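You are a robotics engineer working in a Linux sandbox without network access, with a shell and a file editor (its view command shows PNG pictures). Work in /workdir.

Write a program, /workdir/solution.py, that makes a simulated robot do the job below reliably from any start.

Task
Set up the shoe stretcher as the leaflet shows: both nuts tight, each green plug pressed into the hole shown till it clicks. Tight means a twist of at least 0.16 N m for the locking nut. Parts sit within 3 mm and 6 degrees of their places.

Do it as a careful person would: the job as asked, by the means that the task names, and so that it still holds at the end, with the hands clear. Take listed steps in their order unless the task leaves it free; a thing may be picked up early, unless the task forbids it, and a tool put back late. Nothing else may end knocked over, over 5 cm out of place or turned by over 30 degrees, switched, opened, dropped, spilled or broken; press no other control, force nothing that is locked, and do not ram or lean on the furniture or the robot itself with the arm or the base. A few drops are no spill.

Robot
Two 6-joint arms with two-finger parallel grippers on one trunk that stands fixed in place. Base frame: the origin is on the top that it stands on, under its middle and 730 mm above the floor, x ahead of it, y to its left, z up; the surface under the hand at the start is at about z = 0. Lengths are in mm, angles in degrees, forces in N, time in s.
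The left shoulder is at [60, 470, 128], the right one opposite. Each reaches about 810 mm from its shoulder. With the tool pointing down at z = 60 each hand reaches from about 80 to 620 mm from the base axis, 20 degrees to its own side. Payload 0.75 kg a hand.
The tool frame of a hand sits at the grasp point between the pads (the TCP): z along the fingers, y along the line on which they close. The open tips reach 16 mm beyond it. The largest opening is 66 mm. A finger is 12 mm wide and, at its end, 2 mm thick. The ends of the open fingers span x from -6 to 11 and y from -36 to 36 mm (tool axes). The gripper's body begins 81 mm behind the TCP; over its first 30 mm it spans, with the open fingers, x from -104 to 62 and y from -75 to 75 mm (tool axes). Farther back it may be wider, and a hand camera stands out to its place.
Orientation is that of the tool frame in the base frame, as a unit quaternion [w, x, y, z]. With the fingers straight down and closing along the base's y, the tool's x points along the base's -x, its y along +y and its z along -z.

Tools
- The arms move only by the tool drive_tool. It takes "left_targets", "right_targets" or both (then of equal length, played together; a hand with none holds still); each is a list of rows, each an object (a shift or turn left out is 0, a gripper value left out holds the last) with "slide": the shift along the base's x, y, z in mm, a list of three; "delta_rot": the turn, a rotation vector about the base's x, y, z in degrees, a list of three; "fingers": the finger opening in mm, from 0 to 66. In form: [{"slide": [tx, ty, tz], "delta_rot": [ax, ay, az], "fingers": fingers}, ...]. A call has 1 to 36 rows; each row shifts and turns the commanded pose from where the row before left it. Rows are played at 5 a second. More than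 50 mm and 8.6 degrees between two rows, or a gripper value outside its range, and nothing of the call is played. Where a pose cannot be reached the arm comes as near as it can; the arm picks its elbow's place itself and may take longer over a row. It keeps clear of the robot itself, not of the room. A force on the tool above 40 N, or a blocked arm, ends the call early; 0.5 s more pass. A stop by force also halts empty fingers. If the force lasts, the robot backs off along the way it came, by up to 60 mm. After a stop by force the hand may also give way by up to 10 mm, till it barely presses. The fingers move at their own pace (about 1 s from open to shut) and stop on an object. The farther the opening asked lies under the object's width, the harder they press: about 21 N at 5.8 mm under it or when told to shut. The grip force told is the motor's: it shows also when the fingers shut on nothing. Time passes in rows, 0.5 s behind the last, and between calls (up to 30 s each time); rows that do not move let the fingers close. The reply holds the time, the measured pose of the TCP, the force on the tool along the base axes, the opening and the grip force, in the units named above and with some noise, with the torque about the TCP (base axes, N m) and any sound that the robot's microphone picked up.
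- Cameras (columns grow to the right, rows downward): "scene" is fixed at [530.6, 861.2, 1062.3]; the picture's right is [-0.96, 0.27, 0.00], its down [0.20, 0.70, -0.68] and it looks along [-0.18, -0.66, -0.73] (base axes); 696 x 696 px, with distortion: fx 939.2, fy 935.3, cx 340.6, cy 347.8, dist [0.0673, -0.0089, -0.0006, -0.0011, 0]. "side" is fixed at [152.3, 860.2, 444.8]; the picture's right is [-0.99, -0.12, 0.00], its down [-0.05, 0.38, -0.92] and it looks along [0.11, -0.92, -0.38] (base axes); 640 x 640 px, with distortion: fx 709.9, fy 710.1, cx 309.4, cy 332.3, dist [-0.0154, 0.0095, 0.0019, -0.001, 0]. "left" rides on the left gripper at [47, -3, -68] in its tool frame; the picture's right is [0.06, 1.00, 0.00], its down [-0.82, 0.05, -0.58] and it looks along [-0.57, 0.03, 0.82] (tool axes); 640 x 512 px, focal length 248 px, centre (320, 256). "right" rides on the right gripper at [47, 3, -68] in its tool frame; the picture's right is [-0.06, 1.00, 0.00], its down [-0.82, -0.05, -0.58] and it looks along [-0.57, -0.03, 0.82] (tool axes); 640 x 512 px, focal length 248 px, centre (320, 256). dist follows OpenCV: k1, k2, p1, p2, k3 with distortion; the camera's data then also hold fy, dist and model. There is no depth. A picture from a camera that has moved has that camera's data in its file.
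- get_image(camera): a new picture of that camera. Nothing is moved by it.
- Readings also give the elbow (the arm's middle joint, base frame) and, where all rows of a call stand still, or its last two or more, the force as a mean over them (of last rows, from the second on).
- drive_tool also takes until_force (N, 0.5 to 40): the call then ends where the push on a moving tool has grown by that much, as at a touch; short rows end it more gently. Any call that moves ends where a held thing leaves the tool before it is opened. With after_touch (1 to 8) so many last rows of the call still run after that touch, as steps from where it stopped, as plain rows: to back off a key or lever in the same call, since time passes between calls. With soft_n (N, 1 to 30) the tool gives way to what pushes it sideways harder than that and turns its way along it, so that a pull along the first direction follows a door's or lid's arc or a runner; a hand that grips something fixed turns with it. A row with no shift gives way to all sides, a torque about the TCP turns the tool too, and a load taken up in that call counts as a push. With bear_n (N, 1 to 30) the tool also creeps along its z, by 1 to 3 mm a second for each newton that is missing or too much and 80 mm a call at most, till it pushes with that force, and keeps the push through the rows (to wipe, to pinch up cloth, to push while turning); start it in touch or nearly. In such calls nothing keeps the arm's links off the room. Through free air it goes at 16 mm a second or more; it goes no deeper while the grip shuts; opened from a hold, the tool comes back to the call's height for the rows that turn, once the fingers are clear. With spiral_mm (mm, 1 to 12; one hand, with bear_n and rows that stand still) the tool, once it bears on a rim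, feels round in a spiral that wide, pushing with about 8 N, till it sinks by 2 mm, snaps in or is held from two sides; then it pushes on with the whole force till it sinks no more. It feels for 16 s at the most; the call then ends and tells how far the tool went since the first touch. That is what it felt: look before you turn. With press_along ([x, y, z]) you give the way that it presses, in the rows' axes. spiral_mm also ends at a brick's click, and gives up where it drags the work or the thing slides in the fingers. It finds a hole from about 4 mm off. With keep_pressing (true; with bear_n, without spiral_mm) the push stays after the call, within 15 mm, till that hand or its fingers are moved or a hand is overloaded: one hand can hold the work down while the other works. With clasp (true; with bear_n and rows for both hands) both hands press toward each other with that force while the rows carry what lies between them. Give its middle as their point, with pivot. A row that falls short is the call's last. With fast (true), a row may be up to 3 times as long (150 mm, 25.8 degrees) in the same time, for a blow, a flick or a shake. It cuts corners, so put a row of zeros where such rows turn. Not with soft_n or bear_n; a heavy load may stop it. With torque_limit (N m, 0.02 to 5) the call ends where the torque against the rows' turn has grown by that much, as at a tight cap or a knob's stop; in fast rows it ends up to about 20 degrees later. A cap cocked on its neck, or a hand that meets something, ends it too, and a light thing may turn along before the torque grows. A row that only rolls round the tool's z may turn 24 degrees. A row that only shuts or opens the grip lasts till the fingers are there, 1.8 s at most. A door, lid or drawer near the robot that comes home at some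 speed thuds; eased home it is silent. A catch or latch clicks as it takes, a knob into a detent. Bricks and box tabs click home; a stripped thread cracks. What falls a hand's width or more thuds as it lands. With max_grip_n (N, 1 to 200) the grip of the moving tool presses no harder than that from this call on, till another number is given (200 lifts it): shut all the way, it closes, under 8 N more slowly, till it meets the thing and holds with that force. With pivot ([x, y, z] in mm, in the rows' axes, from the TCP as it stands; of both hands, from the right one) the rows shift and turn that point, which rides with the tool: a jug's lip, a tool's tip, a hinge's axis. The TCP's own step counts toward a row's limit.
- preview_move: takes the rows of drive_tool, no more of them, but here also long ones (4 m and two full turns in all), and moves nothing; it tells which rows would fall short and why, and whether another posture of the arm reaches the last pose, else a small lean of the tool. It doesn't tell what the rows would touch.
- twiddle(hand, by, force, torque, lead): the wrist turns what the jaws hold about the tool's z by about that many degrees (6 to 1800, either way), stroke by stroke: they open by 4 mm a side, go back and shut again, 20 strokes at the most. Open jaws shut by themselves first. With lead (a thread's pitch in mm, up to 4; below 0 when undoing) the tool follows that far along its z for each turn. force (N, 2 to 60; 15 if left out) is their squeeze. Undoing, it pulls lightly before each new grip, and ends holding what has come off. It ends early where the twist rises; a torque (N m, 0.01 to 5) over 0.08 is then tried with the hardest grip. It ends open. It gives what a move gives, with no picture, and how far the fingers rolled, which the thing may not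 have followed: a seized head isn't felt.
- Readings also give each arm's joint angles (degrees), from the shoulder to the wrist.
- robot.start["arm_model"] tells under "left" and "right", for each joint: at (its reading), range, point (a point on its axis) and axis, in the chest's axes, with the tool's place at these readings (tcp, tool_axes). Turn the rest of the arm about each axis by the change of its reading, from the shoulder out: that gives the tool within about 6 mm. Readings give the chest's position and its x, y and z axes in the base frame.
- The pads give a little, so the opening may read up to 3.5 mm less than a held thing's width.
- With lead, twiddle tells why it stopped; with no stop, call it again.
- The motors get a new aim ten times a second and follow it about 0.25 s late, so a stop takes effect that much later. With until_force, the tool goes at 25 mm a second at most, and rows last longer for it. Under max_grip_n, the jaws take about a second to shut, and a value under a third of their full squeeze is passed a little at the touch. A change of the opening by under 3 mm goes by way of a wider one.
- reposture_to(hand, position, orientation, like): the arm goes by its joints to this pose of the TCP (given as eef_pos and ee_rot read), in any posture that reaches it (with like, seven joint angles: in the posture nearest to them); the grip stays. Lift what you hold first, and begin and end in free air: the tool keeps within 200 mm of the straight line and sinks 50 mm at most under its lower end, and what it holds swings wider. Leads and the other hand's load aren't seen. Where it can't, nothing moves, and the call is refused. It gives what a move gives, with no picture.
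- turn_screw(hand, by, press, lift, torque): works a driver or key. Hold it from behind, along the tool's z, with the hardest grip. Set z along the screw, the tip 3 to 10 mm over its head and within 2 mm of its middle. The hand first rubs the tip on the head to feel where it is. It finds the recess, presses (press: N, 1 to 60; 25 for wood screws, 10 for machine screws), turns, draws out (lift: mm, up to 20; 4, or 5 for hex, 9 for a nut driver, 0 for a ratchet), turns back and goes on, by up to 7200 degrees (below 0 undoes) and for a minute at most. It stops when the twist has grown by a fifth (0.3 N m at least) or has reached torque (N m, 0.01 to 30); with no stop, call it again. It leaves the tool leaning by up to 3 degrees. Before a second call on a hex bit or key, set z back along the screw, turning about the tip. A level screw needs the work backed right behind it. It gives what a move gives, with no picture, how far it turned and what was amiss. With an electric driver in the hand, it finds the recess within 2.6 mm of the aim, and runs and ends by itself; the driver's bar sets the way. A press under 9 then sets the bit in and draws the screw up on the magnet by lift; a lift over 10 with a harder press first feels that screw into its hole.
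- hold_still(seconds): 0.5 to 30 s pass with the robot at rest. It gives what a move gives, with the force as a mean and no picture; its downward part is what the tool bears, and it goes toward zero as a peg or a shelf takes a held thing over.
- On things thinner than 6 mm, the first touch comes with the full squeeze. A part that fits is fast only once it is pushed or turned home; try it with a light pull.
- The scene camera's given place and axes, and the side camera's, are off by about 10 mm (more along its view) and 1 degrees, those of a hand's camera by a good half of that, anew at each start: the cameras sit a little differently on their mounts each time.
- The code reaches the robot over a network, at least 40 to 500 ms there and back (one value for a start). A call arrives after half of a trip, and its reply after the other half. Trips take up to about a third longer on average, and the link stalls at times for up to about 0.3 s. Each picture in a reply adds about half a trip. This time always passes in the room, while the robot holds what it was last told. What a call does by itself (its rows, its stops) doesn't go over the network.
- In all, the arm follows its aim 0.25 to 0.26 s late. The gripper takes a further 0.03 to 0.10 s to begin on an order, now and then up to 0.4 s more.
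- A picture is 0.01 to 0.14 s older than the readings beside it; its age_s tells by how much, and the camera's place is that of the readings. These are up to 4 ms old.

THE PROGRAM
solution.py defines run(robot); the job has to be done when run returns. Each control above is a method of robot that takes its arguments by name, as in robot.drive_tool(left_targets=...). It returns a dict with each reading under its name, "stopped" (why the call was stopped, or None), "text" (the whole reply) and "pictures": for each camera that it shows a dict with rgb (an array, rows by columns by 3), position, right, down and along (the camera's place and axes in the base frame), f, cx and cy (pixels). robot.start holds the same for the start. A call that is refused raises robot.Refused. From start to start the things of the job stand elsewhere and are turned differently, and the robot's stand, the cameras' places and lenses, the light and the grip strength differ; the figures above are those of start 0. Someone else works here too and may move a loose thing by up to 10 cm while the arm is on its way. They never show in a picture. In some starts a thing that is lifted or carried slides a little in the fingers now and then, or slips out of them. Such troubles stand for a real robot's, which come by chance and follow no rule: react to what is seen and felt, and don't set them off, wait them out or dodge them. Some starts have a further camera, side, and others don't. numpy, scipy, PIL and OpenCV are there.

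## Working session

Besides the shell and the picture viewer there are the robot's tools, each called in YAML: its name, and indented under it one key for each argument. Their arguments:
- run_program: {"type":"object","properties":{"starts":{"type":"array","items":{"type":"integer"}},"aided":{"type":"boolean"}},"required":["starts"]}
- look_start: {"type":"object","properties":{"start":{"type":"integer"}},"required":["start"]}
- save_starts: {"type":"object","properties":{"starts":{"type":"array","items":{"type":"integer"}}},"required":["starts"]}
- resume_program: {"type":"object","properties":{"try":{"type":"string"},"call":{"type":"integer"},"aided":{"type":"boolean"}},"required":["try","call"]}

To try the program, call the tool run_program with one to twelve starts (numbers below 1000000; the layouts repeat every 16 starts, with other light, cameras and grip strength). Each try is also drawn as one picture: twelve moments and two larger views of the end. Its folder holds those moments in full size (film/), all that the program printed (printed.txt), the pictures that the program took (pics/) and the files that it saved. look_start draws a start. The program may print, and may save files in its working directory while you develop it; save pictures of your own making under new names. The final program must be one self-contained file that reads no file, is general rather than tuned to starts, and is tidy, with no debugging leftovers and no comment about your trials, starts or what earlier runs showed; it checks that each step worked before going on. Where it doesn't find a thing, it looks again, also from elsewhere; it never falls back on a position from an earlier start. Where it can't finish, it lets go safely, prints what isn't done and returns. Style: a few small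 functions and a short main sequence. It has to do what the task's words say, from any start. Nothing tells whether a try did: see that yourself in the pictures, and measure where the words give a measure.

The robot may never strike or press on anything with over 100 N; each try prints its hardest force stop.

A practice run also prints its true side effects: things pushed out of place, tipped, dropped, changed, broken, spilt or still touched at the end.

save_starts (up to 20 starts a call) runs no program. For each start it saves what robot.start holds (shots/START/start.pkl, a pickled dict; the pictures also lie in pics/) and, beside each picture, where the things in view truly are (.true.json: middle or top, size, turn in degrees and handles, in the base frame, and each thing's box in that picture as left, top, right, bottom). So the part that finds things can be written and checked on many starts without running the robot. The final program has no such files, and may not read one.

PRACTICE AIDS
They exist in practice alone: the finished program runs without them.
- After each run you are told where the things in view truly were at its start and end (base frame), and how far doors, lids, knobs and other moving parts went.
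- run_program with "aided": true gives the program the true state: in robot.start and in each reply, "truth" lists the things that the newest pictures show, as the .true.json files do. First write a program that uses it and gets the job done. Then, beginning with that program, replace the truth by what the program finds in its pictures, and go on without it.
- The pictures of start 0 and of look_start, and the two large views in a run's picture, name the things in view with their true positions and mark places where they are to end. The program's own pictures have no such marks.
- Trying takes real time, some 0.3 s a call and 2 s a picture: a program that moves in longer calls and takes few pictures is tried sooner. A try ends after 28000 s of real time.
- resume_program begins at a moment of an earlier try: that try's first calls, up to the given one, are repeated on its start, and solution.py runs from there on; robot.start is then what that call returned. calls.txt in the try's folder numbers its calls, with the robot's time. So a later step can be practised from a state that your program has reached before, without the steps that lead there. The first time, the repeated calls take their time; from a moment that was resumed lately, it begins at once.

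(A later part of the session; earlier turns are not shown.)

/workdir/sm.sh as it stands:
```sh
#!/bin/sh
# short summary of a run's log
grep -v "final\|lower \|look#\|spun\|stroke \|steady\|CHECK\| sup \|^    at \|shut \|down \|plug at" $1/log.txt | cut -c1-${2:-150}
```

run_program:
  starts: [84,85,86,87,88,89,90,91,92,93,94,95]
  aided: true

```text
start 84: the program ran to its end; ended at 2575 s after 1400 calls; force stops 2, the hardest at 46 N; side effects: none; picture: runs/027_start84/film.png
truly, at the start (base frame, mm): long pale toe block middle [380.0, 83.0, 38.0], turned -90.0 degrees; short pale toe block middle [390.0, 162.0, 38.0], turned -90.0 degrees; pale heel block middle [412.0, 250.0, 32.0], turned -90.0 degrees; long dark toe block middle [445.0, -282.0, 38.0], turned -86.0 degrees; short dark toe block middle [141.0, -245.0, 26.0], turned -154.0 degrees; dark heel block middle [412.0, -460.0, 32.0], turned -90.0 degrees; bunion plug middle [204.0, 145.0, 23.0], turned -4.0 degrees; bunion plug middle [144.0, 15.0, 11.0], turned -150.0 degrees; locking nut middle [248.0, 88.0, 20.0], turned 142.0 degrees; bunion plug middle [329.0, -383.0, 23.0], turned -169.0 degrees; bunion plug middle [280.0, -318.0, 23.0], turned 3.0 degrees; locking nut middle [271.0, -452.0, 20.0], turned 28.0 degrees; shoe stretcher bed middle [350.0, -105.0, 53.0], turned -90.0 degrees; cream work board middle [350.0, -105.0, 12.0], turned -90.0 degrees; shoe stretcher leaflet middle [636.0, -75.0, 133.0], turned -90.0 degrees
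truly, at the end (base frame, mm): long pale toe block middle [291.0, -61.0, 66.0], turned -90.0 degrees; short pale toe block middle [301.0, -6.0, 66.0], turned -90.0 degrees; pale heel block middle [448.0, -34.0, 60.0], turned -90.0 degrees; long dark toe block middle [290.0, -149.0, 66.0], turned -90.0 degrees; short dark toe block middle [301.0, -205.0, 66.0], turned -90.0 degrees; dark heel block middle [447.0, -178.0, 60.0], turned -89.0 degrees; bunion plug middle [276.0, -9.0, 73.0], turned 26.0 degrees; bunion plug middle [318.0, -58.0, 84.0], turned 179.0 degrees; locking nut middle [445.0, -34.0, 88.0], turned 36.0 degrees; bunion plug middle [318.0, -202.0, 83.0], turned -171.0 degrees; bunion plug middle [275.0, -152.0, 76.0], turned -41.0 degrees; locking nut middle [445.0, -178.0, 88.0], turned 39.0 degrees; shoe stretcher bed middle [350.0, -106.0, 53.0], turned -90.0 degrees
The shoe stretcher is set up.

start 85: the program ran to its end; ended at 1686 s after 1160 calls; force stops 3, the hardest at 65 N; side effects: none; picture: runs/027_start85/film.png
truly, at the start (base frame, mm): long pale toe block middle [380.0, 133.0, 38.0], turned -90.0 degrees; short pale toe block middle [390.0, 212.0, 38.0], turned -90.0 degrees; pale heel block middle [412.0, 300.0, 32.0], turned -90.0 degrees; long dark toe block middle [380.0, -243.0, 38.0], turned -90.0 degrees; short dark toe block middle [390.0, -322.0, 38.0], turned -90.0 degrees; dark heel block middle [412.0, -410.0, 32.0], turned -90.0 degrees; bunion plug middle [156.0, 190.0, 11.0], turned -156.0 degrees; bunion plug middle [474.0, 348.0, 27.0], turned 129.0 degrees; locking nut middle [226.0, 136.0, 20.0], turned -28.0 degrees; bunion plug middle [429.0, -527.0, 11.0], turned -52.0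 degrees; bunion plug middle [152.0, -214.0, 11.0], turned 166.0 degrees; locking nut middle [184.0, -335.0, 12.0], turned -142.0 degrees; shoe stretcher bed middle [350.0, -55.0, 53.0], turned -90.0 degrees; cream work board middle [350.0, -55.0, 12.0], turned -90.0 degrees; shoe stretcher leaflet middle [634.0, -46.0, 133.0], turned -92.0 degrees
truly, at the end (base frame, mm): long pale toe block middle [290.0, -10.0, 66.0], turned -90.0 degrees; short pale toe block middle [300.0, 45.0, 66.0], turned -90.0 degrees; pale heel block middle [447.0, 18.0, 60.0], turned -90.0 degrees; long dark toe block middle [370.0, -222.0, 30.0], turned -130.0 degrees; short dark toe block middle [300.0, -154.0, 66.0], turned -89.0 degrees; dark heel block middle [447.0, -126.0, 60.0], turned -90.0 degrees; bunion plug middle [156.0, 190.0, 11.0], turned -156.0 degrees; bunion plug middle [474.0, 316.0, 23.0], turned -132.0 degrees; locking nut middle [445.0, 18.0, 88.0], turned -143.0 degrees; bunion plug middle [317.0, -151.0, 82.0], turned 141.0 degrees; bunion plug middle [157.0, 78.0, 11.0], turned 140.0 degrees; locking nut middle [445.0, -126.0, 88.0], turned 98.0 degrees
Giving up: the long dark toe block cannot be fitted
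Not done: long dark toe block, short dark toe block, plug, plug, plug, plug

start 86: the program ran to its end; ended at 1489 s after 987 calls; force stops 0; side effects: none; picture: runs/027_start86/film.png
truly, at the start (base frame, mm): long pale toe block middle [380.0, 183.0, 38.0], turned -90.0 degrees; short pale toe block middle [390.0, 262.0, 38.0], turned -90.0 degrees; pale heel block middle [412.0, 350.0, 32.0], turned -90.0 degrees; long dark toe block middle [380.0, -193.0, 38.0], turned -90.0 degrees; short dark toe block middle [455.0, -277.0, 38.0], turned 97.0 degrees; dark heel block middle [412.0, -360.0, 32.0], turned -90.0 degrees; bunion plug middle [178.0, 32.0, 11.0], turned 83.0 degrees; bunion plug middle [164.0, 239.0, 11.0], turned 101.0 degrees; locking nut middle [163.0, 191.0, 8.0], turned 140.0 degrees; bunion plug middle [446.0, -442.0, 11.0], turned -114.0 degrees; bunion plug middle [240.0, -246.0, 26.0], turned 170.0 degrees; locking nut middle [488.0, -382.0, 20.0], turned -71.0 degrees; shoe stretcher bed middle [350.0, -5.0, 53.0], turned -90.0 degrees; cream work board middle [350.0, -5.0, 12.0], turned -90.0 degrees; shoe stretcher leaflet middle [633.0, -2.0, 133.0], turned -91.0 degrees
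truly, at the end (base frame, mm): long pale toe block middle [290.0, 40.0, 66.0], turned -90.0 degrees; short pale toe block middle [300.0, 95.0, 66.0], turned -90.0 degrees; pale heel block middle [447.0, 67.0, 60.0], turned -90.0 degrees; long dark toe block middle [290.0, -49.0, 66.0], turned -90.0 degrees; short dark toe block middle [300.0, -104.0, 66.0], turned -90.0 degrees; dark heel block middle [446.0, -77.0, 60.0], turned -90.0 degrees; bunion plug middle [317.0, 42.0, 84.0], turned 98.0 degrees; bunion plug middle [275.0, 92.0, 73.0], turned 131.0 degrees; locking nut middle [445.0, 67.0, 88.0], turned -146.0 degrees; bunion plug middle [317.0, -101.0, 82.0], turned -175.0 degrees; bunion plug middle [275.0, -51.0, 76.0], turned 80.0 degrees; locking nut middle [445.0, -77.0, 88.0], turned -145.0 degrees
The shoe stretcher is set up.

start 87: the program ran to its end; ended at 819 s after 461 calls; force stops 0; side effects: none; picture: runs/027_start87/film.png
truly, at the start (base frame, mm): long pale toe block middle [380.0, 133.0, 38.0], turned -90.0 degrees; short pale toe block middle [490.0, 209.0, 38.0], turned -112.0 degrees; pale heel block middle [412.0, 300.0, 32.0], turned -90.0 degrees; long dark toe block middle [380.0, -243.0, 38.0], turned -90.0 degrees; short dark toe block middle [390.0, -322.0, 38.0], turned -90.0 degrees; dark heel block middle [412.0, -410.0, 32.0], turned -90.0 degrees; bunion plug middle [152.0, 143.0, 11.0], turned -172.0 degrees; bunion plug middle [157.0, 91.0, 11.0], turned 8.0 degrees; locking nut middle [183.0, 187.0, 10.0], turned 100.0 degrees; bunion plug middle [159.0, -146.0, 11.0], turned 52.0 degrees; bunion plug middle [152.0, -230.0, 11.0], turned -59.0 degrees; locking nut middle [149.0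, -345.0, 8.0], turned 155.0 degrees; shoe stretcher bed middle [350.0, -55.0, 53.0], turned -90.0 degrees; cream work board middle [350.0, -55.0, 12.0], turned -90.0 degrees; shoe stretcher leaflet middle [630.0, -55.0, 133.0], turned -90.0 degrees
truly, at the end (base frame, mm): long pale toe block middle [380.0, 133.0, 38.0], turned -90.0 degrees; short pale toe block middle [490.0, 209.0, 38.0], turned -112.0 degrees; pale heel block middle [447.0, 17.0, 60.0], turned -89.0 degrees; long dark toe block middle [380.0, -243.0, 38.0], turned -90.0 degrees; short dark toe block middle [390.0, -322.0, 38.0], turned -90.0 degrees; dark heel block middle [447.0, -126.0, 60.0], turned -90.0 degrees; bunion plug middle [152.0, 143.0, 11.0], turned -172.0 degrees; bunion plug middle [157.0, 91.0, 11.0], turned 8.0 degrees; locking nut middle [183.0, 187.0, 10.0], turned 100.0 degrees; bunion plug middle [159.0, -146.0, 11.0], turned 52.0 degrees; bunion plug middle [152.0, -230.0, 11.0], turned -59.0 degrees; locking nut middle [149.0, -345.0, 8.0], turned 155.0 degrees
Giving up: the locking nut cannot be fitted
Not done: locking nut, locking nut, long pale toe block, short pale toe block, long dark toe block, short dark toe block, plug, plug, plug, plug

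start 88: the program ran to its end; ended at 1640 s after 1245 calls; force stops 0; side effects: none; picture: runs/027_start88/film.png
truly, at the start (base frame, mm): long pale toe block middle [380.0, 133.0, 38.0], turned -90.0 degrees; short pale toe block middle [146.0, 40.0, 26.0], turned -9.0 degrees; pale heel block middle [412.0, 300.0, 32.0], turned -90.0 degrees; long dark toe block middle [380.0, -243.0, 38.0], turned -90.0 degrees; short dark toe block middle [390.0, -322.0, 38.0], turned -90.0 degrees; dark heel block middle [412.0, -410.0, 32.0], turned -90.0 degrees; bunion plug middle [155.0, -47.0, 11.0], turned 82.0 degrees; bunion plug middle [494.0, 318.0, 23.0], turned 136.0 degrees; locking nut middle [481.0, 245.0, 20.0], turned -44.0 degrees; bunion plug middle [161.0, -172.0, 11.0], turned -145.0 degrees; bunion plug middle [293.0, -501.0, 11.0], turned -76.0 degrees; locking nut middle [234.0, -246.0, 20.0], turned -52.0 degrees; shoe stretcher bed middle [350.0, -55.0, 53.0], turned -90.0 degrees; cream work board middle [350.0, -55.0, 12.0], turned -90.0 degrees; shoe stretcher leaflet middle [638.0, -29.0, 133.0], turned -91.0 degrees
truly, at the end (base frame, mm): long pale toe block middle [289.0, -9.0, 66.0], turned -90.0 degrees; short pale toe block middle [299.0, 45.0, 66.0], turned -90.0 degrees; pale heel block middle [446.0, 18.0, 60.0], turned -87.0 degrees; long dark toe block middle [289.0, -98.0, 66.0], turned -90.0 degrees; short dark toe block middle [300.0, -153.0, 66.0], turned -90.0 degrees; dark heel block middle [446.0, -125.0, 60.0], turned -90.0 degrees; bunion plug middle [316.0, -7.0, 84.0], turned 37.0 degrees; bunion plug middle [274.0, 42.0, 73.0], turned 120.0 degrees; locking nut middle [444.0, 18.0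, 88.0], turned -149.0 degrees; bunion plug middle [274.0, -101.0, 76.0], turned 170.0 degrees; bunion plug middle [316.0, -151.0, 82.0], turned 172.0 degrees; locking nut middle [444.0, -126.0, 88.0], turned -162.0 degrees
The shoe stretcher is set up.

start 89: the program ran to its end; ended at 1619 s after 996 calls; force stops 0; side effects: none; picture: runs/027_start89/film.png
truly, at the start (base frame, mm): long pale toe block middle [399.0, 194.0, 38.0], turned 94.0 degrees; short pale toe block middle [390.0, 262.0, 38.0], turned -90.0 degrees; pale heel block middle [412.0, 350.0, 32.0], turned -90.0 degrees; long dark toe block middle [380.0, -193.0, 38.0], turned -90.0 degrees; short dark toe block middle [390.0, -272.0, 38.0], turned -90.0 degrees; dark heel block middle [412.0, -360.0, 32.0], turned -90.0 degrees; bunion plug middle [164.0, 231.0, 11.0], turned 177.0 degrees; bunion plug middle [471.0, 367.0, 23.0], turned 142.0 degrees; locking nut middle [310.0, 350.0, 20.0], turned -90.0 degrees; bunion plug middle [174.0, -52.0, 11.0], turned 172.0 degrees; bunion plug middle [295.0, -505.0, 10.0], turned 28.0 degrees; locking nut middle [258.0, -382.0, 20.0], turned 17.0 degrees; shoe stretcher bed middle [350.0, -5.0, 53.0], turned -90.0 degrees; cream work board middle [350.0, -5.0, 12.0], turned -90.0 degrees; shoe stretcher leaflet middle [617.0, -25.0, 133.0], turned -90.0 degrees
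truly, at the end (base frame, mm): long pale toe block middle [290.0, 39.0, 66.0], turned -90.0 degrees; short pale toe block middle [300.0, 95.0, 66.0], turned -90.0 degrees; pale heel block middle [447.0, 67.0, 60.0], turned -90.0 degrees; long dark toe block middle [290.0, -50.0, 66.0], turned -90.0 degrees; short dark toe block middle [300.0, -104.0, 66.0], turned -90.0 degrees; dark heel block middle [447.0, -77.0, 60.0], turned -90.0 degrees; bunion plug middle [317.0, 42.0, 84.0], turned -93.0 degrees; bunion plug middle [275.0, 92.0, 73.0], turned 129.0 degrees; locking nut middle [445.0, 67.0, 88.0], turned -174.0 degrees; bunion plug middle [275.0, -52.0, 76.0], turned -173.0 degrees; bunion plug middle [317.0, -101.0, 82.0], turned -44.0 degrees; locking nut middle [445.0, -77.0, 88.0], turned 96.0 degrees
The shoe stretcher is set up.

start 90: the program ran to its end; ended at 1583 s after 1005 calls; force stops 0; side effects: none; picture: runs/027_start90/film.png
truly, at the start (base frame, mm): long pale toe block middle [380.0, 133.0, 38.0], turned -90.0 degrees; short pale toe block middle [390.0, 212.0, 38.0], turned -90.0 degrees; pale heel block middle [412.0, 300.0, 32.0], turned -90.0 degrees; long dark toe block middle [244.0, -235.0, 38.0], turned 83.0 degrees; short dark toe block middle [390.0, -322.0, 38.0], turned -90.0 degrees; dark heel block middle [412.0, -410.0, 32.0], turned -90.0 degrees; bunion plug middle [153.0, 189.0, 11.0], turned -23.0 degrees; bunion plug middle [163.0, -39.0, 11.0], turned 92.0 degrees; locking nut middle [310.0, 300.0, 20.0], turned -90.0 degrees; bunion plug middle [169.0, -75.0, 11.0], turned -158.0 degrees; bunion plug middle [279.0, -418.0, 23.0], turned -115.0 degrees; locking nut middle [489.0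, -269.0, 20.0], turned 56.0 degrees; shoe stretcher bed middle [350.0, -55.0, 53.0], turned -90.0 degrees; cream work board middle [350.0, -55.0, 12.0], turned -90.0 degrees; shoe stretcher leaflet middle [630.0, -55.0, 133.0], turned -90.0 degrees
truly, at the end (base frame, mm): long pale toe block middle [291.0, -11.0, 66.0], turned -90.0 degrees; short pale toe block middle [301.0, 44.0, 66.0], turned -89.0 degrees; pale heel block middle [448.0, 17.0, 60.0], turned -90.0 degrees; long dark toe block middle [291.0, -99.0, 66.0], turned -90.0 degrees; short dark toe block middle [301.0, -155.0, 66.0], turned -90.0 degrees; dark heel block middle [448.0, -127.0, 60.0], turned -90.0 degrees; bunion plug middle [276.0, 41.0, 73.0], turned 38.0 degrees; bunion plug middle [318.0, -9.0, 84.0], turned 47.0 degrees; locking nut middle [446.0, 17.0, 88.0], turned 36.0 degrees; bunion plug middle [276.0, -102.0, 76.0], turned 100.0 degrees; bunion plug middle [318.0, -153.0, 82.0], turned -116.0 degrees; locking nut middle [446.0, -127.0, 88.0], turned 38.0 degrees
The shoe stretcher is set up.

start 91: the program ran to its end; ended at 1892 s after 1499 calls; force stops 0; side effects: none; picture: runs/027_start91/film.png
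truly, at the start (base frame, mm): long pale toe block middle [380.0, 133.0, 38.0], turned -90.0 degrees; short pale toe block middle [154.0, -74.0, 26.0], turned -16.0 degrees; pale heel block middle [412.0, 300.0, 32.0], turned -90.0 degrees; long dark toe block middle [380.0, -243.0, 38.0], turned -90.0 degrees; short dark toe block middle [390.0, -322.0, 38.0], turned -90.0 degrees; dark heel block middle [412.0, -410.0, 32.0], turned -90.0 degrees; bunion plug middle [148.0, 116.0, 11.0], turned -89.0 degrees; bunion plug middle [258.0, 149.0, 23.0], turned 119.0 degrees; locking nut middle [155.0, 47.0, 8.0], turned -3.0 degrees; bunion plug middle [243.0, -423.0, 23.0], turned 21.0 degrees; bunion plug middle [129.0, -289.0, 9.0], turned -128.0 degrees; locking nut middle [333.0, -376.0, 20.0], turned 92.0 degrees; shoe stretcher bed middle [350.0, -55.0, 53.0], turned -90.0 degrees; cream work board middle [350.0, -55.0, 12.0], turned -90.0 degrees; shoe stretcher leaflet middle [638.0, -47.0, 133.0], turned -91.0 degrees
truly, at the end (base frame, mm): long pale toe block middle [290.0, -9.0, 66.0], turned -90.0 degrees; short pale toe block middle [299.0, 46.0, 66.0], turned -90.0 degrees; pale heel block middle [446.0, 18.0, 60.0], turned -90.0 degrees; long dark toe block middle [290.0, -98.0, 66.0], turned -89.0 degrees; short dark toe block middle [300.0, -153.0, 66.0], turned -90.0 degrees; dark heel block middle [447.0, -125.0, 60.0], turned -89.0 degrees; bunion plug middle [317.0, -6.0, 84.0], turned -134.0 degrees; bunion plug middle [274.0, 43.0, 73.0], turned -49.0 degrees; locking nut middle [445.0, 19.0, 88.0], turned -45.0 degrees; bunion plug middle [317.0, -150.0, 82.0], turned 24.0 degrees; bunion plug middle [275.0, -101.0, 76.0], turned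 -44.0 degrees; locking nut middle [445.0, -125.0, 88.0], turned 96.0 degrees
The shoe stretcher is set up.

start 92: the program ran to its end; ended at 1567 s after 1193 calls; force stops 0; side effects: none; picture: runs/027_start92/film.png
truly, at the start (base frame, mm): long pale toe block middle [380.0, 133.0, 38.0], turned -90.0 degrees; short pale toe block middle [390.0, 212.0, 38.0], turned -90.0 degrees; pale heel block middle [412.0, 300.0, 32.0], turned -90.0 degrees; long dark toe block middle [380.0, -243.0, 38.0], turned -90.0 degrees; short dark toe block middle [501.0, -346.0, 38.0], turned 9.0 degrees; dark heel block middle [412.0, -410.0, 32.0], turned -90.0 degrees; bunion plug middle [245.0, 113.0, 23.0], turned 14.0 degrees; bunion plug middle [164.0, 176.0, 11.0], turned 95.0 degrees; locking nut middle [177.0, 129.0, 14.0], turned 87.0 degrees; bunion plug middle [427.0, -494.0, 11.0], turned -121.0 degrees; bunion plug middle [245.0, -392.0, 23.0], turned 56.0 degrees; locking nut middle [341.0, -443.0, 20.0], turned -118.0 degrees; shoe stretcher bed middle [350.0, -55.0, 53.0], turned -90.0 degrees; cream work board middle [350.0, -55.0, 12.0], turned -90.0 degrees; shoe stretcher leaflet middle [625.0, -49.0, 133.0], turned -90.0 degrees
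truly, at the end (base frame, mm): long pale toe block middle [291.0, -10.0, 66.0], turned -90.0 degrees; short pale toe block middle [301.0, 45.0, 66.0], turned -90.0 degrees; pale heel block middle [448.0, 17.0, 60.0], turned -90.0 degrees; long dark toe block middle [290.0, -99.0, 66.0], turned -91.0 degrees; short dark toe block middle [301.0, -154.0, 66.0], turned -90.0 degrees; dark heel block middle [448.0, -126.0, 60.0], turned -90.0 degrees; bunion plug middle [318.0, -7.0, 84.0], turned 59.0 degrees; bunion plug middle [276.0, 42.0, 73.0], turned 112.0 degrees; locking nut middle [446.0, 18.0, 88.0], turned -114.0 degrees; bunion plug middle [318.0, -151.0, 82.0], turned 176.0 degrees; bunion plug middle [275.0, -101.0, 76.0], turned -51.0 degrees; locking nut middle [446.0, -126.0, 88.0], turned -144.0 degrees
The shoe stretcher is set up.

start 93: the program ran to its end; ended at 1463 s after 887 calls; force stops 0; side effects: none; picture: runs/027_start93/film.png
truly, at the start (base frame, mm): long pale toe block middle [380.0, 83.0, 38.0], turned -90.0 degrees; short pale toe block middle [390.0, 162.0, 38.0], turned -90.0 degrees; pale heel block middle [412.0, 250.0, 32.0], turned -90.0 degrees; long dark toe block middle [413.0, -290.0, 38.0], turned -96.0 degrees; short dark toe block middle [390.0, -372.0, 38.0], turned -90.0 degrees; dark heel block middle [412.0, -460.0, 32.0], turned -90.0 degrees; bunion plug middle [206.0, 57.0, 23.0], turned 13.0 degrees; bunion plug middle [157.0, 145.0, 11.0], turned -14.0 degrees; locking nut middle [310.0, 250.0, 20.0], turned -90.0 degrees; bunion plug middle [287.0, -538.0, 11.0], turned -40.0 degrees; bunion plug middle [157.0, -183.0, 11.0], turned 23.0 degrees; locking nut middle [207.0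, -475.0, 20.0], turned 149.0 degrees; shoe stretcher bed middle [350.0, -105.0, 53.0], turned -90.0 degrees; cream work board middle [350.0, -105.0, 12.0], turned -90.0 degrees
truly, at the end (base frame, mm): long pale toe block middle [290.0, -60.0, 66.0], turned -90.0 degrees; short pale toe block middle [301.0, -5.0, 66.0], turned -90.0 degrees; pale heel block middle [447.0, -32.0, 60.0], turned -90.0 degrees; long dark toe block middle [291.0, -149.0, 66.0], turned -90.0 degrees; short dark toe block middle [300.0, -204.0, 66.0], turned -90.0 degrees; dark heel block middle [447.0, -176.0, 60.0], turned -90.0 degrees; bunion plug middle [317.0, -57.0, 84.0], turned -16.0 degrees; bunion plug middle [276.0, -7.0, 73.0], turned 31.0 degrees; locking nut middle [445.0, -33.0, 88.0], turned 96.0 degrees; bunion plug middle [317.0, -201.0, 82.0], turned -99.0 degrees; bunion plug middle [275.0, -152.0, 76.0], turned 22.0 degrees; locking nut middle [445.0, -177.0, 88.0], turned 155.0 degrees; shoe stretcher bed middle [350.0, -105.0, 53.0], turned -90.0 degrees; cream work board middle [350.0, -105.0, 12.0], turned -90.0 degrees
The shoe stretcher is set up.

start 94: the program ran to its end; ended at 1311 s after 941 calls; force stops 0; side effects: none; picture: runs/027_start94/film.png
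truly, at the start (base frame, mm): long pale toe block middle [136.0, -4.0, 26.0], turned -144.0 degrees; short pale toe block middle [390.0, 212.0, 38.0], turned -90.0 degrees; pale heel block middle [412.0, 300.0, 32.0], turned -90.0 degrees; long dark toe block middle [380.0, -243.0, 38.0], turned -90.0 degrees; short dark toe block middle [390.0, -322.0, 38.0], turned -90.0 degrees; dark heel block middle [412.0, -410.0, 32.0], turned -90.0 degrees; bunion plug middle [496.0, 225.0, 23.0], turned 149.0 degrees; bunion plug middle [152.0, -106.0, 11.0], turned -122.0 degrees; locking nut middle [154.0, 107.0, 8.0], turned 132.0 degrees; bunion plug middle [278.0, -418.0, 23.0], turned 1.0 degrees; bunion plug middle [230.0, -412.0, 23.0], turned 35.0 degrees; locking nut middle [260.0, -253.0, 20.0], turned 114.0 degrees; shoe stretcher bed middle [350.0, -55.0, 53.0], turned -90.0 degrees; cream work board middle [350.0, -55.0, 12.0], turned -90.0 degrees; shoe stretcher leaflet middle [633.0, -85.0, 133.0], turned -90.0 degrees
truly, at the end (base frame, mm): long pale toe block middle [291.0, -10.0, 66.0], turned -90.0 degrees; short pale toe block middle [301.0, 45.0, 66.0], turned -90.0 degrees; pale heel block middle [448.0, 17.0, 60.0], turned -90.0 degrees; long dark toe block middle [290.0, -99.0, 66.0], turned -90.0 degrees; short dark toe block middle [301.0, -154.0, 66.0], turned -90.0 degrees; dark heel block middle [448.0, -127.0, 60.0], turned -90.0 degrees; bunion plug middle [276.0, 42.0, 73.0], turned 148.0 degrees; bunion plug middle [318.0, -7.0, 84.0], turned -167.0 degrees; locking nut middle [446.0, 17.0, 88.0], turned -25.0 degrees; bunion plug middle [275.0, -101.0, 76.0], turned -126.0 degrees; bunion plug middle [318.0, -151.0, 82.0],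 turned 49.0 degrees; locking nut middle [446.0, -127.0, 88.0], turned 99.0 degrees
The shoe stretcher is set up.

start 95: the program ran to its end; ended at 1821 s after 1153 calls; force stops 0; side effects: none; picture: runs/027_start95/film.png
truly, at the start (base frame, mm): long pale toe block middle [380.0, 183.0, 38.0], turned -90.0 degrees; short pale toe block middle [390.0, 262.0, 38.0], turned -90.0 degrees; pale heel block middle [412.0, 350.0, 32.0], turned -90.0 degrees; long dark toe block middle [380.0, -193.0, 38.0], turned -90.0 degrees; short dark toe block middle [175.0, -336.0, 33.0], turned -157.0 degrees; dark heel block middle [412.0, -360.0, 32.0], turned -90.0 degrees; bunion plug middle [181.0, 225.0, 11.0], turned 21.0 degrees; bunion plug middle [451.0, 456.0, 11.0], turned -121.0 degrees; locking nut middle [245.0, 165.0, 20.0], turned -103.0 degrees; bunion plug middle [184.0, -27.0, 11.0], turned 100.0 degrees; bunion plug middle [272.0, -234.0, 23.0], turned 0.0 degrees; locking nut middle [454.0, -446.0, 8.0], turned 66.0 degrees; shoe stretcher bed middle [350.0, -5.0, 53.0], turned -90.0 degrees; cream work board middle [350.0, -5.0, 12.0], turned -90.0 degrees; shoe stretcher leaflet middle [633.0, -13.0, 133.0], turned -91.0 degrees
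truly, at the end (base frame, mm): long pale toe block middle [289.0, 39.0, 66.0], turned -90.0 degrees; short pale toe block middle [299.0, 95.0, 66.0], turned -90.0 degrees; pale heel block middle [446.0, 67.0, 60.0], turned -90.0 degrees; long dark toe block middle [289.0, -48.0, 66.0], turned -90.0 degrees; short dark toe block middle [299.0, -104.0, 66.0], turned -90.0 degrees; dark heel block middle [446.0, -76.0, 60.0], turned -90.0 degrees; bunion plug middle [274.0, 92.0, 73.0], turned -174.0 degrees; bunion plug middle [316.0, 42.0, 84.0], turned 10.0 degrees; locking nut middle [444.0, 67.0, 88.0], turned 95.0 degrees; bunion plug middle [274.0, -51.0, 76.0], turned 118.0 degrees; bunion plug middle [316.0, -101.0, 82.0], turned 1.0 degrees; locking nut middle [444.0, -77.0, 88.0], turned -120.0 degrees
The shoe stretcher is set up.
```

```bash
cd /workdir && sh sm.sh runs/027_start87 200 | grep -v "lowered\|peck" | head -40; sed -n '/GOAL dark heel/,$p' runs/027_start87/log.txt | grep "locking nut sup" | head -4 | cut -c1-170
```

```text
  survey 0 [('dark heel block', 62.0, -354.0, 30.0, 1, 0.83), ('long dark toe block', 29.0, -188.0, 39.0, 0, 0.97), ('short dark toe block', 39.0, -267.0, 39.0, 0, 0.92), ('long pale toe block', 29.0,
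  move t94 pale heel block left [  2.1   0.3   1.8 -15.    0. ] [ 62. 356.  32.] -> [95. 72. 40.] tilt 0
      relocate 0.34 233
      relocate 0.36 219
      relocate 0.44 227
      relocate 0.33 230
  TROUBLE the pale heel block does not go in
  move t195 pale heel block left [  3.2   0.3   2.9 -15.    0. ] [-238.  -35.   20.] -> [95. 72. 40.] tilt 1
GOAL pale heel block t251
  move t251 dark heel block right [ 0.1  0.   0.  -0.   0. ] [  62. -354.   30.] -> [ 95. -72.  40.] tilt 2
GOAL dark heel block t313
   [261 drive_tool t327] the right upper arm leant on something, up to 42 N | hardest press of base, trunk or arm so far: 40 N | stopped in row 19 (right hand): the arm was blocked (upper arm on somet
   [262 reposture_to t328] hardest press of base, trunk or arm so far: 40 N
  TROUBLE stopped in row 19 (right hand): the arm was blocked (upper arm on something outside); the commanded pose is now the measured one
   [263 reposture_to t329] hardest press of base, trunk or arm so far: 40 N
   [264 drive_tool t334] hardest press of base, trunk or arm so far: 40 N
   [265 drive_tool t335] hardest press of base, trunk or arm so far: 40 N
   [267 drive_tool t338] hardest press of base, trunk or arm so far: 40 N
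   [268 drive_tool t340] the right upper arm leant on something, up to 49 N | hardest press of base, trunk or arm so far: 49 N | stopped in row 12 (right hand): the arm was blocked (upper arm on somet
   [269 reposture_to t341] the right upper arm leant on something, up to 9 N | hardest press of base, trunk or arm so far: 49 N
  TROUBLE stopped in row 12 (right hand): the arm was blocked (upper arm on something outside); the commanded pose is now the measured one
   [270 reposture_to t342] hardest press of base, trunk or arm so far: 49 N
   [271 drive_tool t346] hardest press of base, trunk or arm so far: 49 N
   [272 drive_tool t347] hardest press of base, trunk or arm so far: 49 N
   [274 drive_tool t349] hardest press of base, trunk or arm so far: 49 N
   [275 drive_tool t356] hardest press of base, trunk or arm so far: 49 N
   [276 drive_tool t357] hardest press of base, trunk or arm so far: 49 N
   [278 drive_tool t359] hardest press of base, trunk or arm so far: 49 N
   [279 drive_tool t363] hardest press of base, trunk or arm so far: 49 N
   [280 drive_tool t365] hardest press of base, trunk or arm so far: 49 N
      sunk 0.81 0.69 [ 0.3 -0.2 -0.5]
   [282 drive_tool t374] hardest press of base, trunk or arm so far: 49 N
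   [284 drive_tool t376] hardest press of base, trunk or arm so far: 49 N
   [285 drive_tool t381] hardest press of base, trunk or arm so far: 49 N
   [286 drive_tool t382] hardest press of base, trunk or arm so far: 49 N
   [288 drive_tool t389] hardest press of base, trunk or arm so far: 49 N
   [289 drive_tool t390] hardest press of base, trunk or arm so far: 49 N
      sunk 0.83 0.69 [ 0.4 -0.2 -0.5]
  TROUBLE the locking nut cannot be gripped
   [291 drive_tool t397] hardest press of base, trunk or arm so far: 49 N
    #41 locking nut sup 0.81 at [-201.3 -289.7   -0. ] t0 d [-1.  -1.7  3.5] | true [ 0.3 -0.3  0. ] t0 y155
    #44 locking nut sup 0.83 at [-201.4 -289.6   -0.1] t0 d [-0.   0.1 -0.1] | true [ 0.4 -0.4  0.1] t0 y155
    #47 locking nut sup 0.72 at [-201.5 -290.4   -0.5] t0 d [-0.1 -0.8 -0.5] | true [0.5 0.4 0.5] t0 y155
    #50 locking nut sup 0.74 at [-201.3 -290.3   -0.3] t0 d [0.2 0.1 0.2] | true [0.3 0.3 0.3] t0 y155
```

```bash
cd /workdir && sed -n '/GOAL short dark toe block/,$p' runs/027_start85/log.txt | grep -v "lower \|CHECK\|look#.*sup 0.[6-9]\|look#.*sup 1" | cut -c1-180 | head -120
```

```text
GOAL short dark toe block t943
      sunk 0.93 0.81 [-0.5 -0.5 -0.2]
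    #98 plug sup 0.93 at [  79.2 -471.6   21.6] t180 d [ 1.2  0.7 -8.5] | true [-0.2 -1.4  0.3] t180
  move t965 plug right [  27.     2.6    4.3 -142.5    0. ] [  79. -472.    7.] -> [  -0. -370.   22.] tilt 180
      TIGHT ROUTE 239 [13. 34.] [ 124. -434.   75.] [ 116. -481.   52.]
    #99 plug sup 0.91 at [  79.7 -472.2   22.2] t180 d [ 0.4 -0.6  0.6] | true [-0.7 -0.8 -0.3] t180
    #100 plug sup 0.90 at [  80.  -472.    22.7] t179 d [0.3 0.1 0.4] | true [-0.9 -0.9 -0.8] t180
    at [ 0.2 -0.5  0.9 -0.  -0.1  0.2]
    shut [ 0.1 -0.5  1.1 -0.  -0.1  0.2] open 18.3 grip 32.7 F [ 8.4 -1.6  0.3]
      TIGHT ROUTE 9252 [48. 38.] [  89. -474.   41.] [  -0. -366.   55.]
    #101 held sup 0.93 d [ 0.1  0.1  0.6  0.  -1.8 -0. ] off [-0.3  0.9 21.9  1.5 -0.2 -0.2] | true [ 0.3 -2.5 -0.1] t89
    #102 held sup 0.94 d [-0.  -0.   0.2  0.  -0.5 -0. ] off [ 0.8  1.5  7.2  0.8 -0.1 -0.3] | true [ 0.2 -3.1 -0.2] t91
      lowered 0.3 open 18.3 grip 32.6 F [-0.8 -0.6  2.1]
    peck (0, 0) gap 0.3 open 18.3 grip 32.6 F [-0.8 -0.6  2.1]
    #103 plug sup 0.95 at [  -0.2 -369.7   21.7] t90 d [-0.1  0.6 -0.1] | true [ 0.1 -3.2  0.2] t90
      TIGHT ROUTE 3958 [31.  8.] [  -1. -396.   58.] [  29. -407.   80.]
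      sunk 0.97 0.88 [-0.6  0.6  0.6]
    #106 plug sup 0.97 at [  -0.1 -372.5   21.3] t90 d [ 1.  -2.8 -0.5] | true [-0.6 -0.4  0.7] t90
  move t1033 plug right [ 13.3   2.2   3.7 -52.5   0. ] [   1. -358.   21.] -> [   0. -244.   12.] tilt 90
    #107 plug sup 0.92 at [   0.2 -372.5   20.6] t91 d [-0.5  0.  -1. ] | true [-0.3 -0.4  1.6] t90
    #108 plug sup 0.89 at [   0.3 -372.5   20.7] t93 d [ 0.  -0.  -0.3] | true [-0.4 -0.4  1.8] t90
    at [ 0.3 -0.7  1.1  0.1 -0.3 -0.1]
    shut [-0.4 -1.  -0.6 -0.2 -0.1  0.2] open 18.6 grip 33.3 F [-1.1 -0.4  0.8]
    #109 held sup 0.81 d [ 0.7  0.   0.4 -0.   1.6  0. ] off [-1.   2.3 21.4  1.7  0.7 -0.1] | true [-1.2  1.1 -0.2] t2
    #110 held sup 0.84 d [ 0.1 -0.  -0.1  0.   0.5 -0. ] off [-1.   0.   7.3  0.6  0.3  0.1] | true [-1.1  1.1 -0.2] t4
      lowered 0.1 open 18.6 grip 33.3 F [-0.7 -2.3  1.9]
    peck (0, 0) gap 0.1 open 18.6 grip 33.3 F [-0.7 -2.3  1.9]
    #111 plug sup 0.94 at [  -0.4 -244.3   11.6] t2 d [-0.2 -0.7 -0.4] | true [-1.7  0.6  0.5] t0
      sunk 1.04 1.00 [-0.  -0.4  0.3]
    #114 plug sup 1.04 at [  -1.4 -243.4   11.7] t0 d [-1.2  1.2  0.1] | true [-0.6 -0.6  0.4] t0
  move t1108 plug right [ 0.4  0.1  0.3 -7.5  0. ] [  -1. -243.   26.] -> [-33. -98.  74.] tilt 0
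    #115 plug sup 1.05 at [   0.4 -244.3   11.4] t0 d [ 1.8 -0.9 -0.3] | true [-2.3  0.3  0.7] t0
    #116 plug sup 1.05 at [   0.6 -244.6   11.6] t1 d [ 0.2 -0.2  0.2] | true [-2.5  0.5  0.5] t0
    at [ 0.3 -0.7 -0.1  0.1 -0.2 -0. ]
    shut [ 0.9 -0.8  0.4  0.1 -0.3  0.1] open 18.6 grip 33.2 F [-0.1  0.4 -0.3]
    #117 held sup 1.04 d [ 0.4 -0.  -0.5 -0.   0.6  0. ] off [-6.2  0.5 27.   0.   0.7  0.5] | true [ 0.   0.1 -1. ] t1
    #117 short dark toe block sup 0.92 at [  9.8 -80.7  40.1] t0 d [ 0.1  0.8  0.1  0.  -0.1  0.2] | true [0.1 0.2 0.2] t0 y-90
    #118 held sup 1.04 d [ 0.2 -0.  -0.3 -0.   0.5 -0. ] off [-0.4 -0.6 12.9 -0.5  0.9 -0.1] | true [ 0.4  0.6 -1.1] t0
    #118 short dark toe block sup 0.85 at [  9.3 -80.6  40.3] t0 d [-0.5  0.2  0.3  0.1 -0.1  0.1] | true [ 0.5  0.1 -0. ] t0 y-90
   [823 drive_tool t1149] heard: snap
      lowered 0.9 open 18.6 grip 33.0 F [-6.2 -8.8 14.6]
INJECTED
    peck (0, 0) gap 7.0 open 18.5 grip 32.8 F [-0.8 -1.2  0. ]
    risen? 20.0 of 22.2 sup 0.89 | true [ 0.5  0.6 -1. ] t1 y-90
      lowered 2.4 open 18.4 grip 32.6 F [-1.3  0.   1.6]
    #120 plug sup 1.05 at [-34.  -97.4  76.1] t0 d [-0.3 -0.2  3.6] | true [ 1.   0.3 -3. ] t3
    #121 short dark toe block sup 0.93 at [  9.3 -81.1  40.8] t0 d [-0.  -0.6  0.8  0.1 -0.1 -0.3] | true [ 0.7  0.4 -0.5] t0 y-90
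    #121 plug sup 1.05 at [-34.1 -97.8  76.8] t1 d [-0.1 -0.4  0.7] | true [ 1.   0.7 -3.7] t3
    plug at [-0.4 -0.5  3.8]
      lowered -1.7 open 6.6 grip 0.0 F [-0.5  1.5 26.6]
    pressed [False, True] gap -1.7
    #122 short dark toe block sup 0.94 at [  9.2 -81.3  40.7] t0 d [-0.1 -0.2  0.7  0.3 -0.1 -0.1] | true [-0.2  0.6 -0.4] t0 y-90
    #122 plug sup 1.04 at [-34.4 -98.2  75.2] t0 d [-0.4 -0.5 -1.6] | true [ 0.4  0.2 -4.1] t0
    plug at [-0.5 -0.6  2.3]
GOAL plug t1215
      sunk 1.05 1.00 [-0.5 -0.1  0.5]
    #125 plug sup 1.05 at [-197.1 -159.7   -0.1] t0 d [ 1.6 -0.1 -0.3] | true [-0.9 -0.3  0.2] t0
  move t1236 plug right [ 0.8  0.1  0.7 -7.5  0. ] [-197. -160.   14.] -> [-74. -47.  66.] tilt 0
    #126 plug sup 1.04 at [-197.6 -159.7    0.5] t0 d [-0.5  0.1  0.6] | true [-0.4 -0.3 -0.4] t0
    #127 plug sup 1.04 at [-197.3 -160.     0.6] t0 d [ 0.2 -0.3  0.2] | true [-0.6 -0.  -0.5] t0
    at [-0.5 -0.7 -1.2 -0.1 -0.   0.4]
    shut [-0.7 -0.6 -1.4 -0.1 -0.   0.4] open 18.1 grip 33.1 F [-1.2 -1.5  1.6]
    #128 held sup 1.04 d [ 0.5  0.   0.8 -0.   0.1  0. ] off [-3.2 -2.1 26.3  0.   0.2 -0.2] | true [ 1.   0.2 -1.2] t0
    #128 long dark toe block sup 0.98 at [  9.5 -63.8  40.1] t0 d [-1.9 -1.4  0.1 -0.1 -0.1 -0.9] | true [0.4 0.1 0.3] t0 y-91
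    #129 held sup 1.05 d [ 0.   0.  -0.  -0.   0.2 -0. ] off [-0.5 -1.5 12.4 -0.4  0.4 -0.1] | true [ 0.8  0.4 -1.2] t1
    #129 long dark toe block sup 0.94 at [  9.4 -64.   39.8] t0 d [-0.1 -0.2 -0.2 -0.1 -0.1 -0.1] | true [0.4 0.2 0.5] t0 y-91
   [945 drive_tool t1276] heard: snap
      lowered 0.6 open 18.8 grip 32.8 F [-3.3 -5.3 12.6]
INJECTED
    peck (0, 0) gap 7.0 open 18.8 grip 33.9 F [-0.6 -1.9 -2.6]
    risen? 22.7 of 22.5 sup 0.68 | true [ 0.1 -1.5 -5.2] t5 y-89
    #131 held sup 1.04 d [-0.4  0.   0.2  0.  -0.2  0. ] off [-0.4 -2.2 19.2 -2.1  1.  -0.3] | true [ 0.6 -0.2 -0.7] t2
    #132 held sup 1.04 d [-0.1 -0.   0.2 -0.  -0.1  0. ] off [-0.1 -0.7 14.8 -0.4  0.   0. ] | true [0.5 0.7 0.3] t1
    risen? 8.8 of 8.2 sup 0.41 | true [-1.  -0.7 12.4] t4 y-89
    #134 held sup 1.02 d [-0.  0.  0.  0. -0.  0.] off [-0.9 -1.6 21.6 -0.6  0.2 -0.1] | true [0.3 0.6 0.5] t1
    #135 held sup 1.05 d [ 0.3 -0.2 -0.3  0.1  0.2 -0. ] off [-1.2 -0.2 12.3  0.2  0.2  0.4] | true [ 0.5  0.3 -0.2] t1
    risen? 16.9 of 10.7 sup 0.47 | true [-1.4 -0.1  3.2] t4 y-87
  TROUBLE the plug does not go in
    #137 held sup 1.05 d [ 0.1  0.1 -0.   0.   0.1  0. ] off [ 1.6  1.9 25.5  0.4 -0.1  0.1] | true [-0.5 -0.8  0.6] t0
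   [968 drive_tool t1298] stopped in row 3 (right hand): the force on the tool passed its limit at 44 N (the readings are from after the stop); the commanded pose is now the measur
  TROUBLE stopped in row 3 (right hand): the force on the tool passed its limit at 44 N (the readings are from after the stop); the commanded pose is now the measured one
    #138 held sup 1.00 d [ 0.2 -0.  -0.3 -0.   0.2  0. ] off [ 4.1 -1.4 27.7 -0.1 -0.4 -0.6] | true [-0.   0.4 -0.6] t1
   [975 drive_tool t1307] stopped in row 3 (right hand): the force on the tool passed its limit at 58 N (the readings are from after the stop); the commanded pose is now the measur
  TROUBLE stopped in row 3 (right hand): the force on the tool passed its limit at 58 N (the readings are from after the stop); the commanded pose is now the measured one
   [979 drive_tool t1314] stopped in row 7 (right hand): the arm was blocked (hand on something outside); the commanded pose is now the measured one
  TROUBLE stopped in row 7 (right hand): the arm was blocked (hand on something outside); the commanded pose is now the measured one
    #139 held sup 0.87 d [ 2.   0.   1.4 -0.1  0.1  0. ] off [ 2.4 -1.4 29.8  0.4 -0.4 -0.3] | true [-0.4 -1.5  0.3] t17
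   [985 drive_tool t1322] stopped in row 3 (right hand): the force on the tool passed its limit at 65 N (the readings are from after the stop); the commanded pose is now the measur
  TROUBLE stopped in row 3 (right hand): the force on the tool passed its limit at 65 N (the readings are from after the stop); the commanded pose is now the measured one
   [989 drive_tool t1331] heard: pop
    #140 held sup 0.99 d [ 1.6 -0.3  0.5  0.5  8.5 -0.1] off [-0.2 -1.6 22.1 -7.2  3.9  0.2] | true [-1.5 -2.8  2.2] t18
    #141 held sup 1.00 d [ 0.3  0.  -0.1  0.1  1.3 -0. ] off [ 1.1  0.2  9.4 -0.8  0.4 -0. ] | true [-2.1 -2.3  1.7] t9
      lowered -0.6 open 18.7 grip 33.0 F [0.5 0.  2.8]
    peck (0, 0) gap -0.6 open 18.7 grip 33.0 F [0.5 0.  2.8]
    #142 plug sup 0.00 at [-206.5  105.3   -1.8] t0 d [-0.5 -0.7 -1.8] | true [13.5 26.7  1.9] t180
  TROUBLE the plug is not where it was
      TIGHT ROUTE 832 [0 0] [-216.   84.   99.] [ -55. -405.  260.]
    #144 long dark toe block sup 0.00 at [  7.  -66.7  37.1] t8 d [-2.4 -2.7 -2.9 -5.1  5.9  3.2] | true [  80.9 -119.7  -38.3] t92 y-130
  TROUBLE the long dark toe block is not where it was
  survey 0 [('long dark toe block', 20.0, -168.0, 29.0, 92, 0.97)]
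    #148 long dark toe block sup 0.98 at [ -52.4 -149.1   47.3] t93 d [ 0.2  0.3  1.4  0.7  0.5 -0.4] | true [-0.3 -0.4  0. ] t92 y-130
    #150 long dark toe block sup 0.97 at [ -52.4 -149.2   47.4] t93 d [ 0.1 -0.1  0.1  0.1  0.  -0. ] | true [-0.3 -0.3 -0. ] t92 y-130
  TROUBLE the long dark toe block cannot be gripped
    #152 long dark toe block sup 0.98 at [ -52.6 -148.9   47.1] t92 d [-0.2  0.2 -0.3 -0.7 -0.4  0. ] | true [-0.2 -0.4 -0.4] t92 y-130
    #154 long dark toe block sup 0.99 at [ -52.7 -149.    46.9] t92 d [-0.2 -0.1 -0.1 -0.  -0.1  0. ] | true [-0.1 -0.4 -0.3] t92 y-130
  TROUBLE the long dark toe block cannot be gripped
    #156 long dark toe block sup 0.99 at [ -53.  -149.2   46.9] t93 d [-0.2 -0.2  0.   0.3  0.1  0. ] | true [ 0.1 -0.3 -0.1] t92 y-130
    #158 long dark toe block sup 0.98 at [ -53.  -149.1   46.9] t93 d [-0.   0.  -0.  -0.1 -0.  -0. ] | true [ 0.1 -0.3 -0.1] t92 y-130
  TROUBLE the long dark toe block cannot be gripped
    #160 long dark toe block sup 0.94 at [ -52.6 -149.1   46.9] t93 d [ 0.4  0.1  0.   0.1  0.2 -0.1] | true [-0.1 -0.2  0.1] t92 y-130
    #162 long dark toe block sup 0.92 at [ -52.7 -149.2   46.8] t93 d [-0.1 -0.1 -0.1 -0.1  0.   0. ] | true [-0.1 -0.1  0.2] t92 y-130
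  TROUBLE the long dark toe block cannot be gripped
    #164 long dark toe block sup 0.90 at [ -52.7 -149.2   47.7] t94 d [-0.   0.   0.9  1.1  0.  -0. ] | true [ 0.  -0.4 -0.3] t92 y-130
    #166 long dark toe block sup 0.88 at [ -52.7 -149.1   47.6] t93 d [ 0.   0.  -0.1 -0.1 -0.  -0. ] | true [-0.  -0.4 -0.2] t92 y-130
  TROUBLE the long dark toe block cannot be gripped
    #168 long dark toe block sup 0.95 at [ -53.  -149.7   47.1] t94 d [-0.3 -0.6 -0.5  0.   0.1  0.2] | true [ 0.2 -0.1  0.3] t92 y-130
    #170 long dark toe block sup 0.95 at [ -52.8 -149.7   47.3] t93 d [ 0.1  0.   0.1 -0.3 -0.1 -0.1] | true [ 0.1  0.  -0.1] t92 y-130
  TROUBLE the long dark toe block cannot be gripped
    #172 long dark toe block sup 0.92 at [ -52.5 -149.4   47.1] t93 d [ 0.3  0.3 -0.2 -0.5  0.1 -0.1] | true [-0.2 -0.   0. ] t92 y-130
    #174 long dark toe block sup 0.94 at [ -52.6 -149.4   47.2] t93 d [-0.1 -0.   0.2  0.   0.   0. ] | true [-0.1 -0.  -0.1] t92 y-130
```

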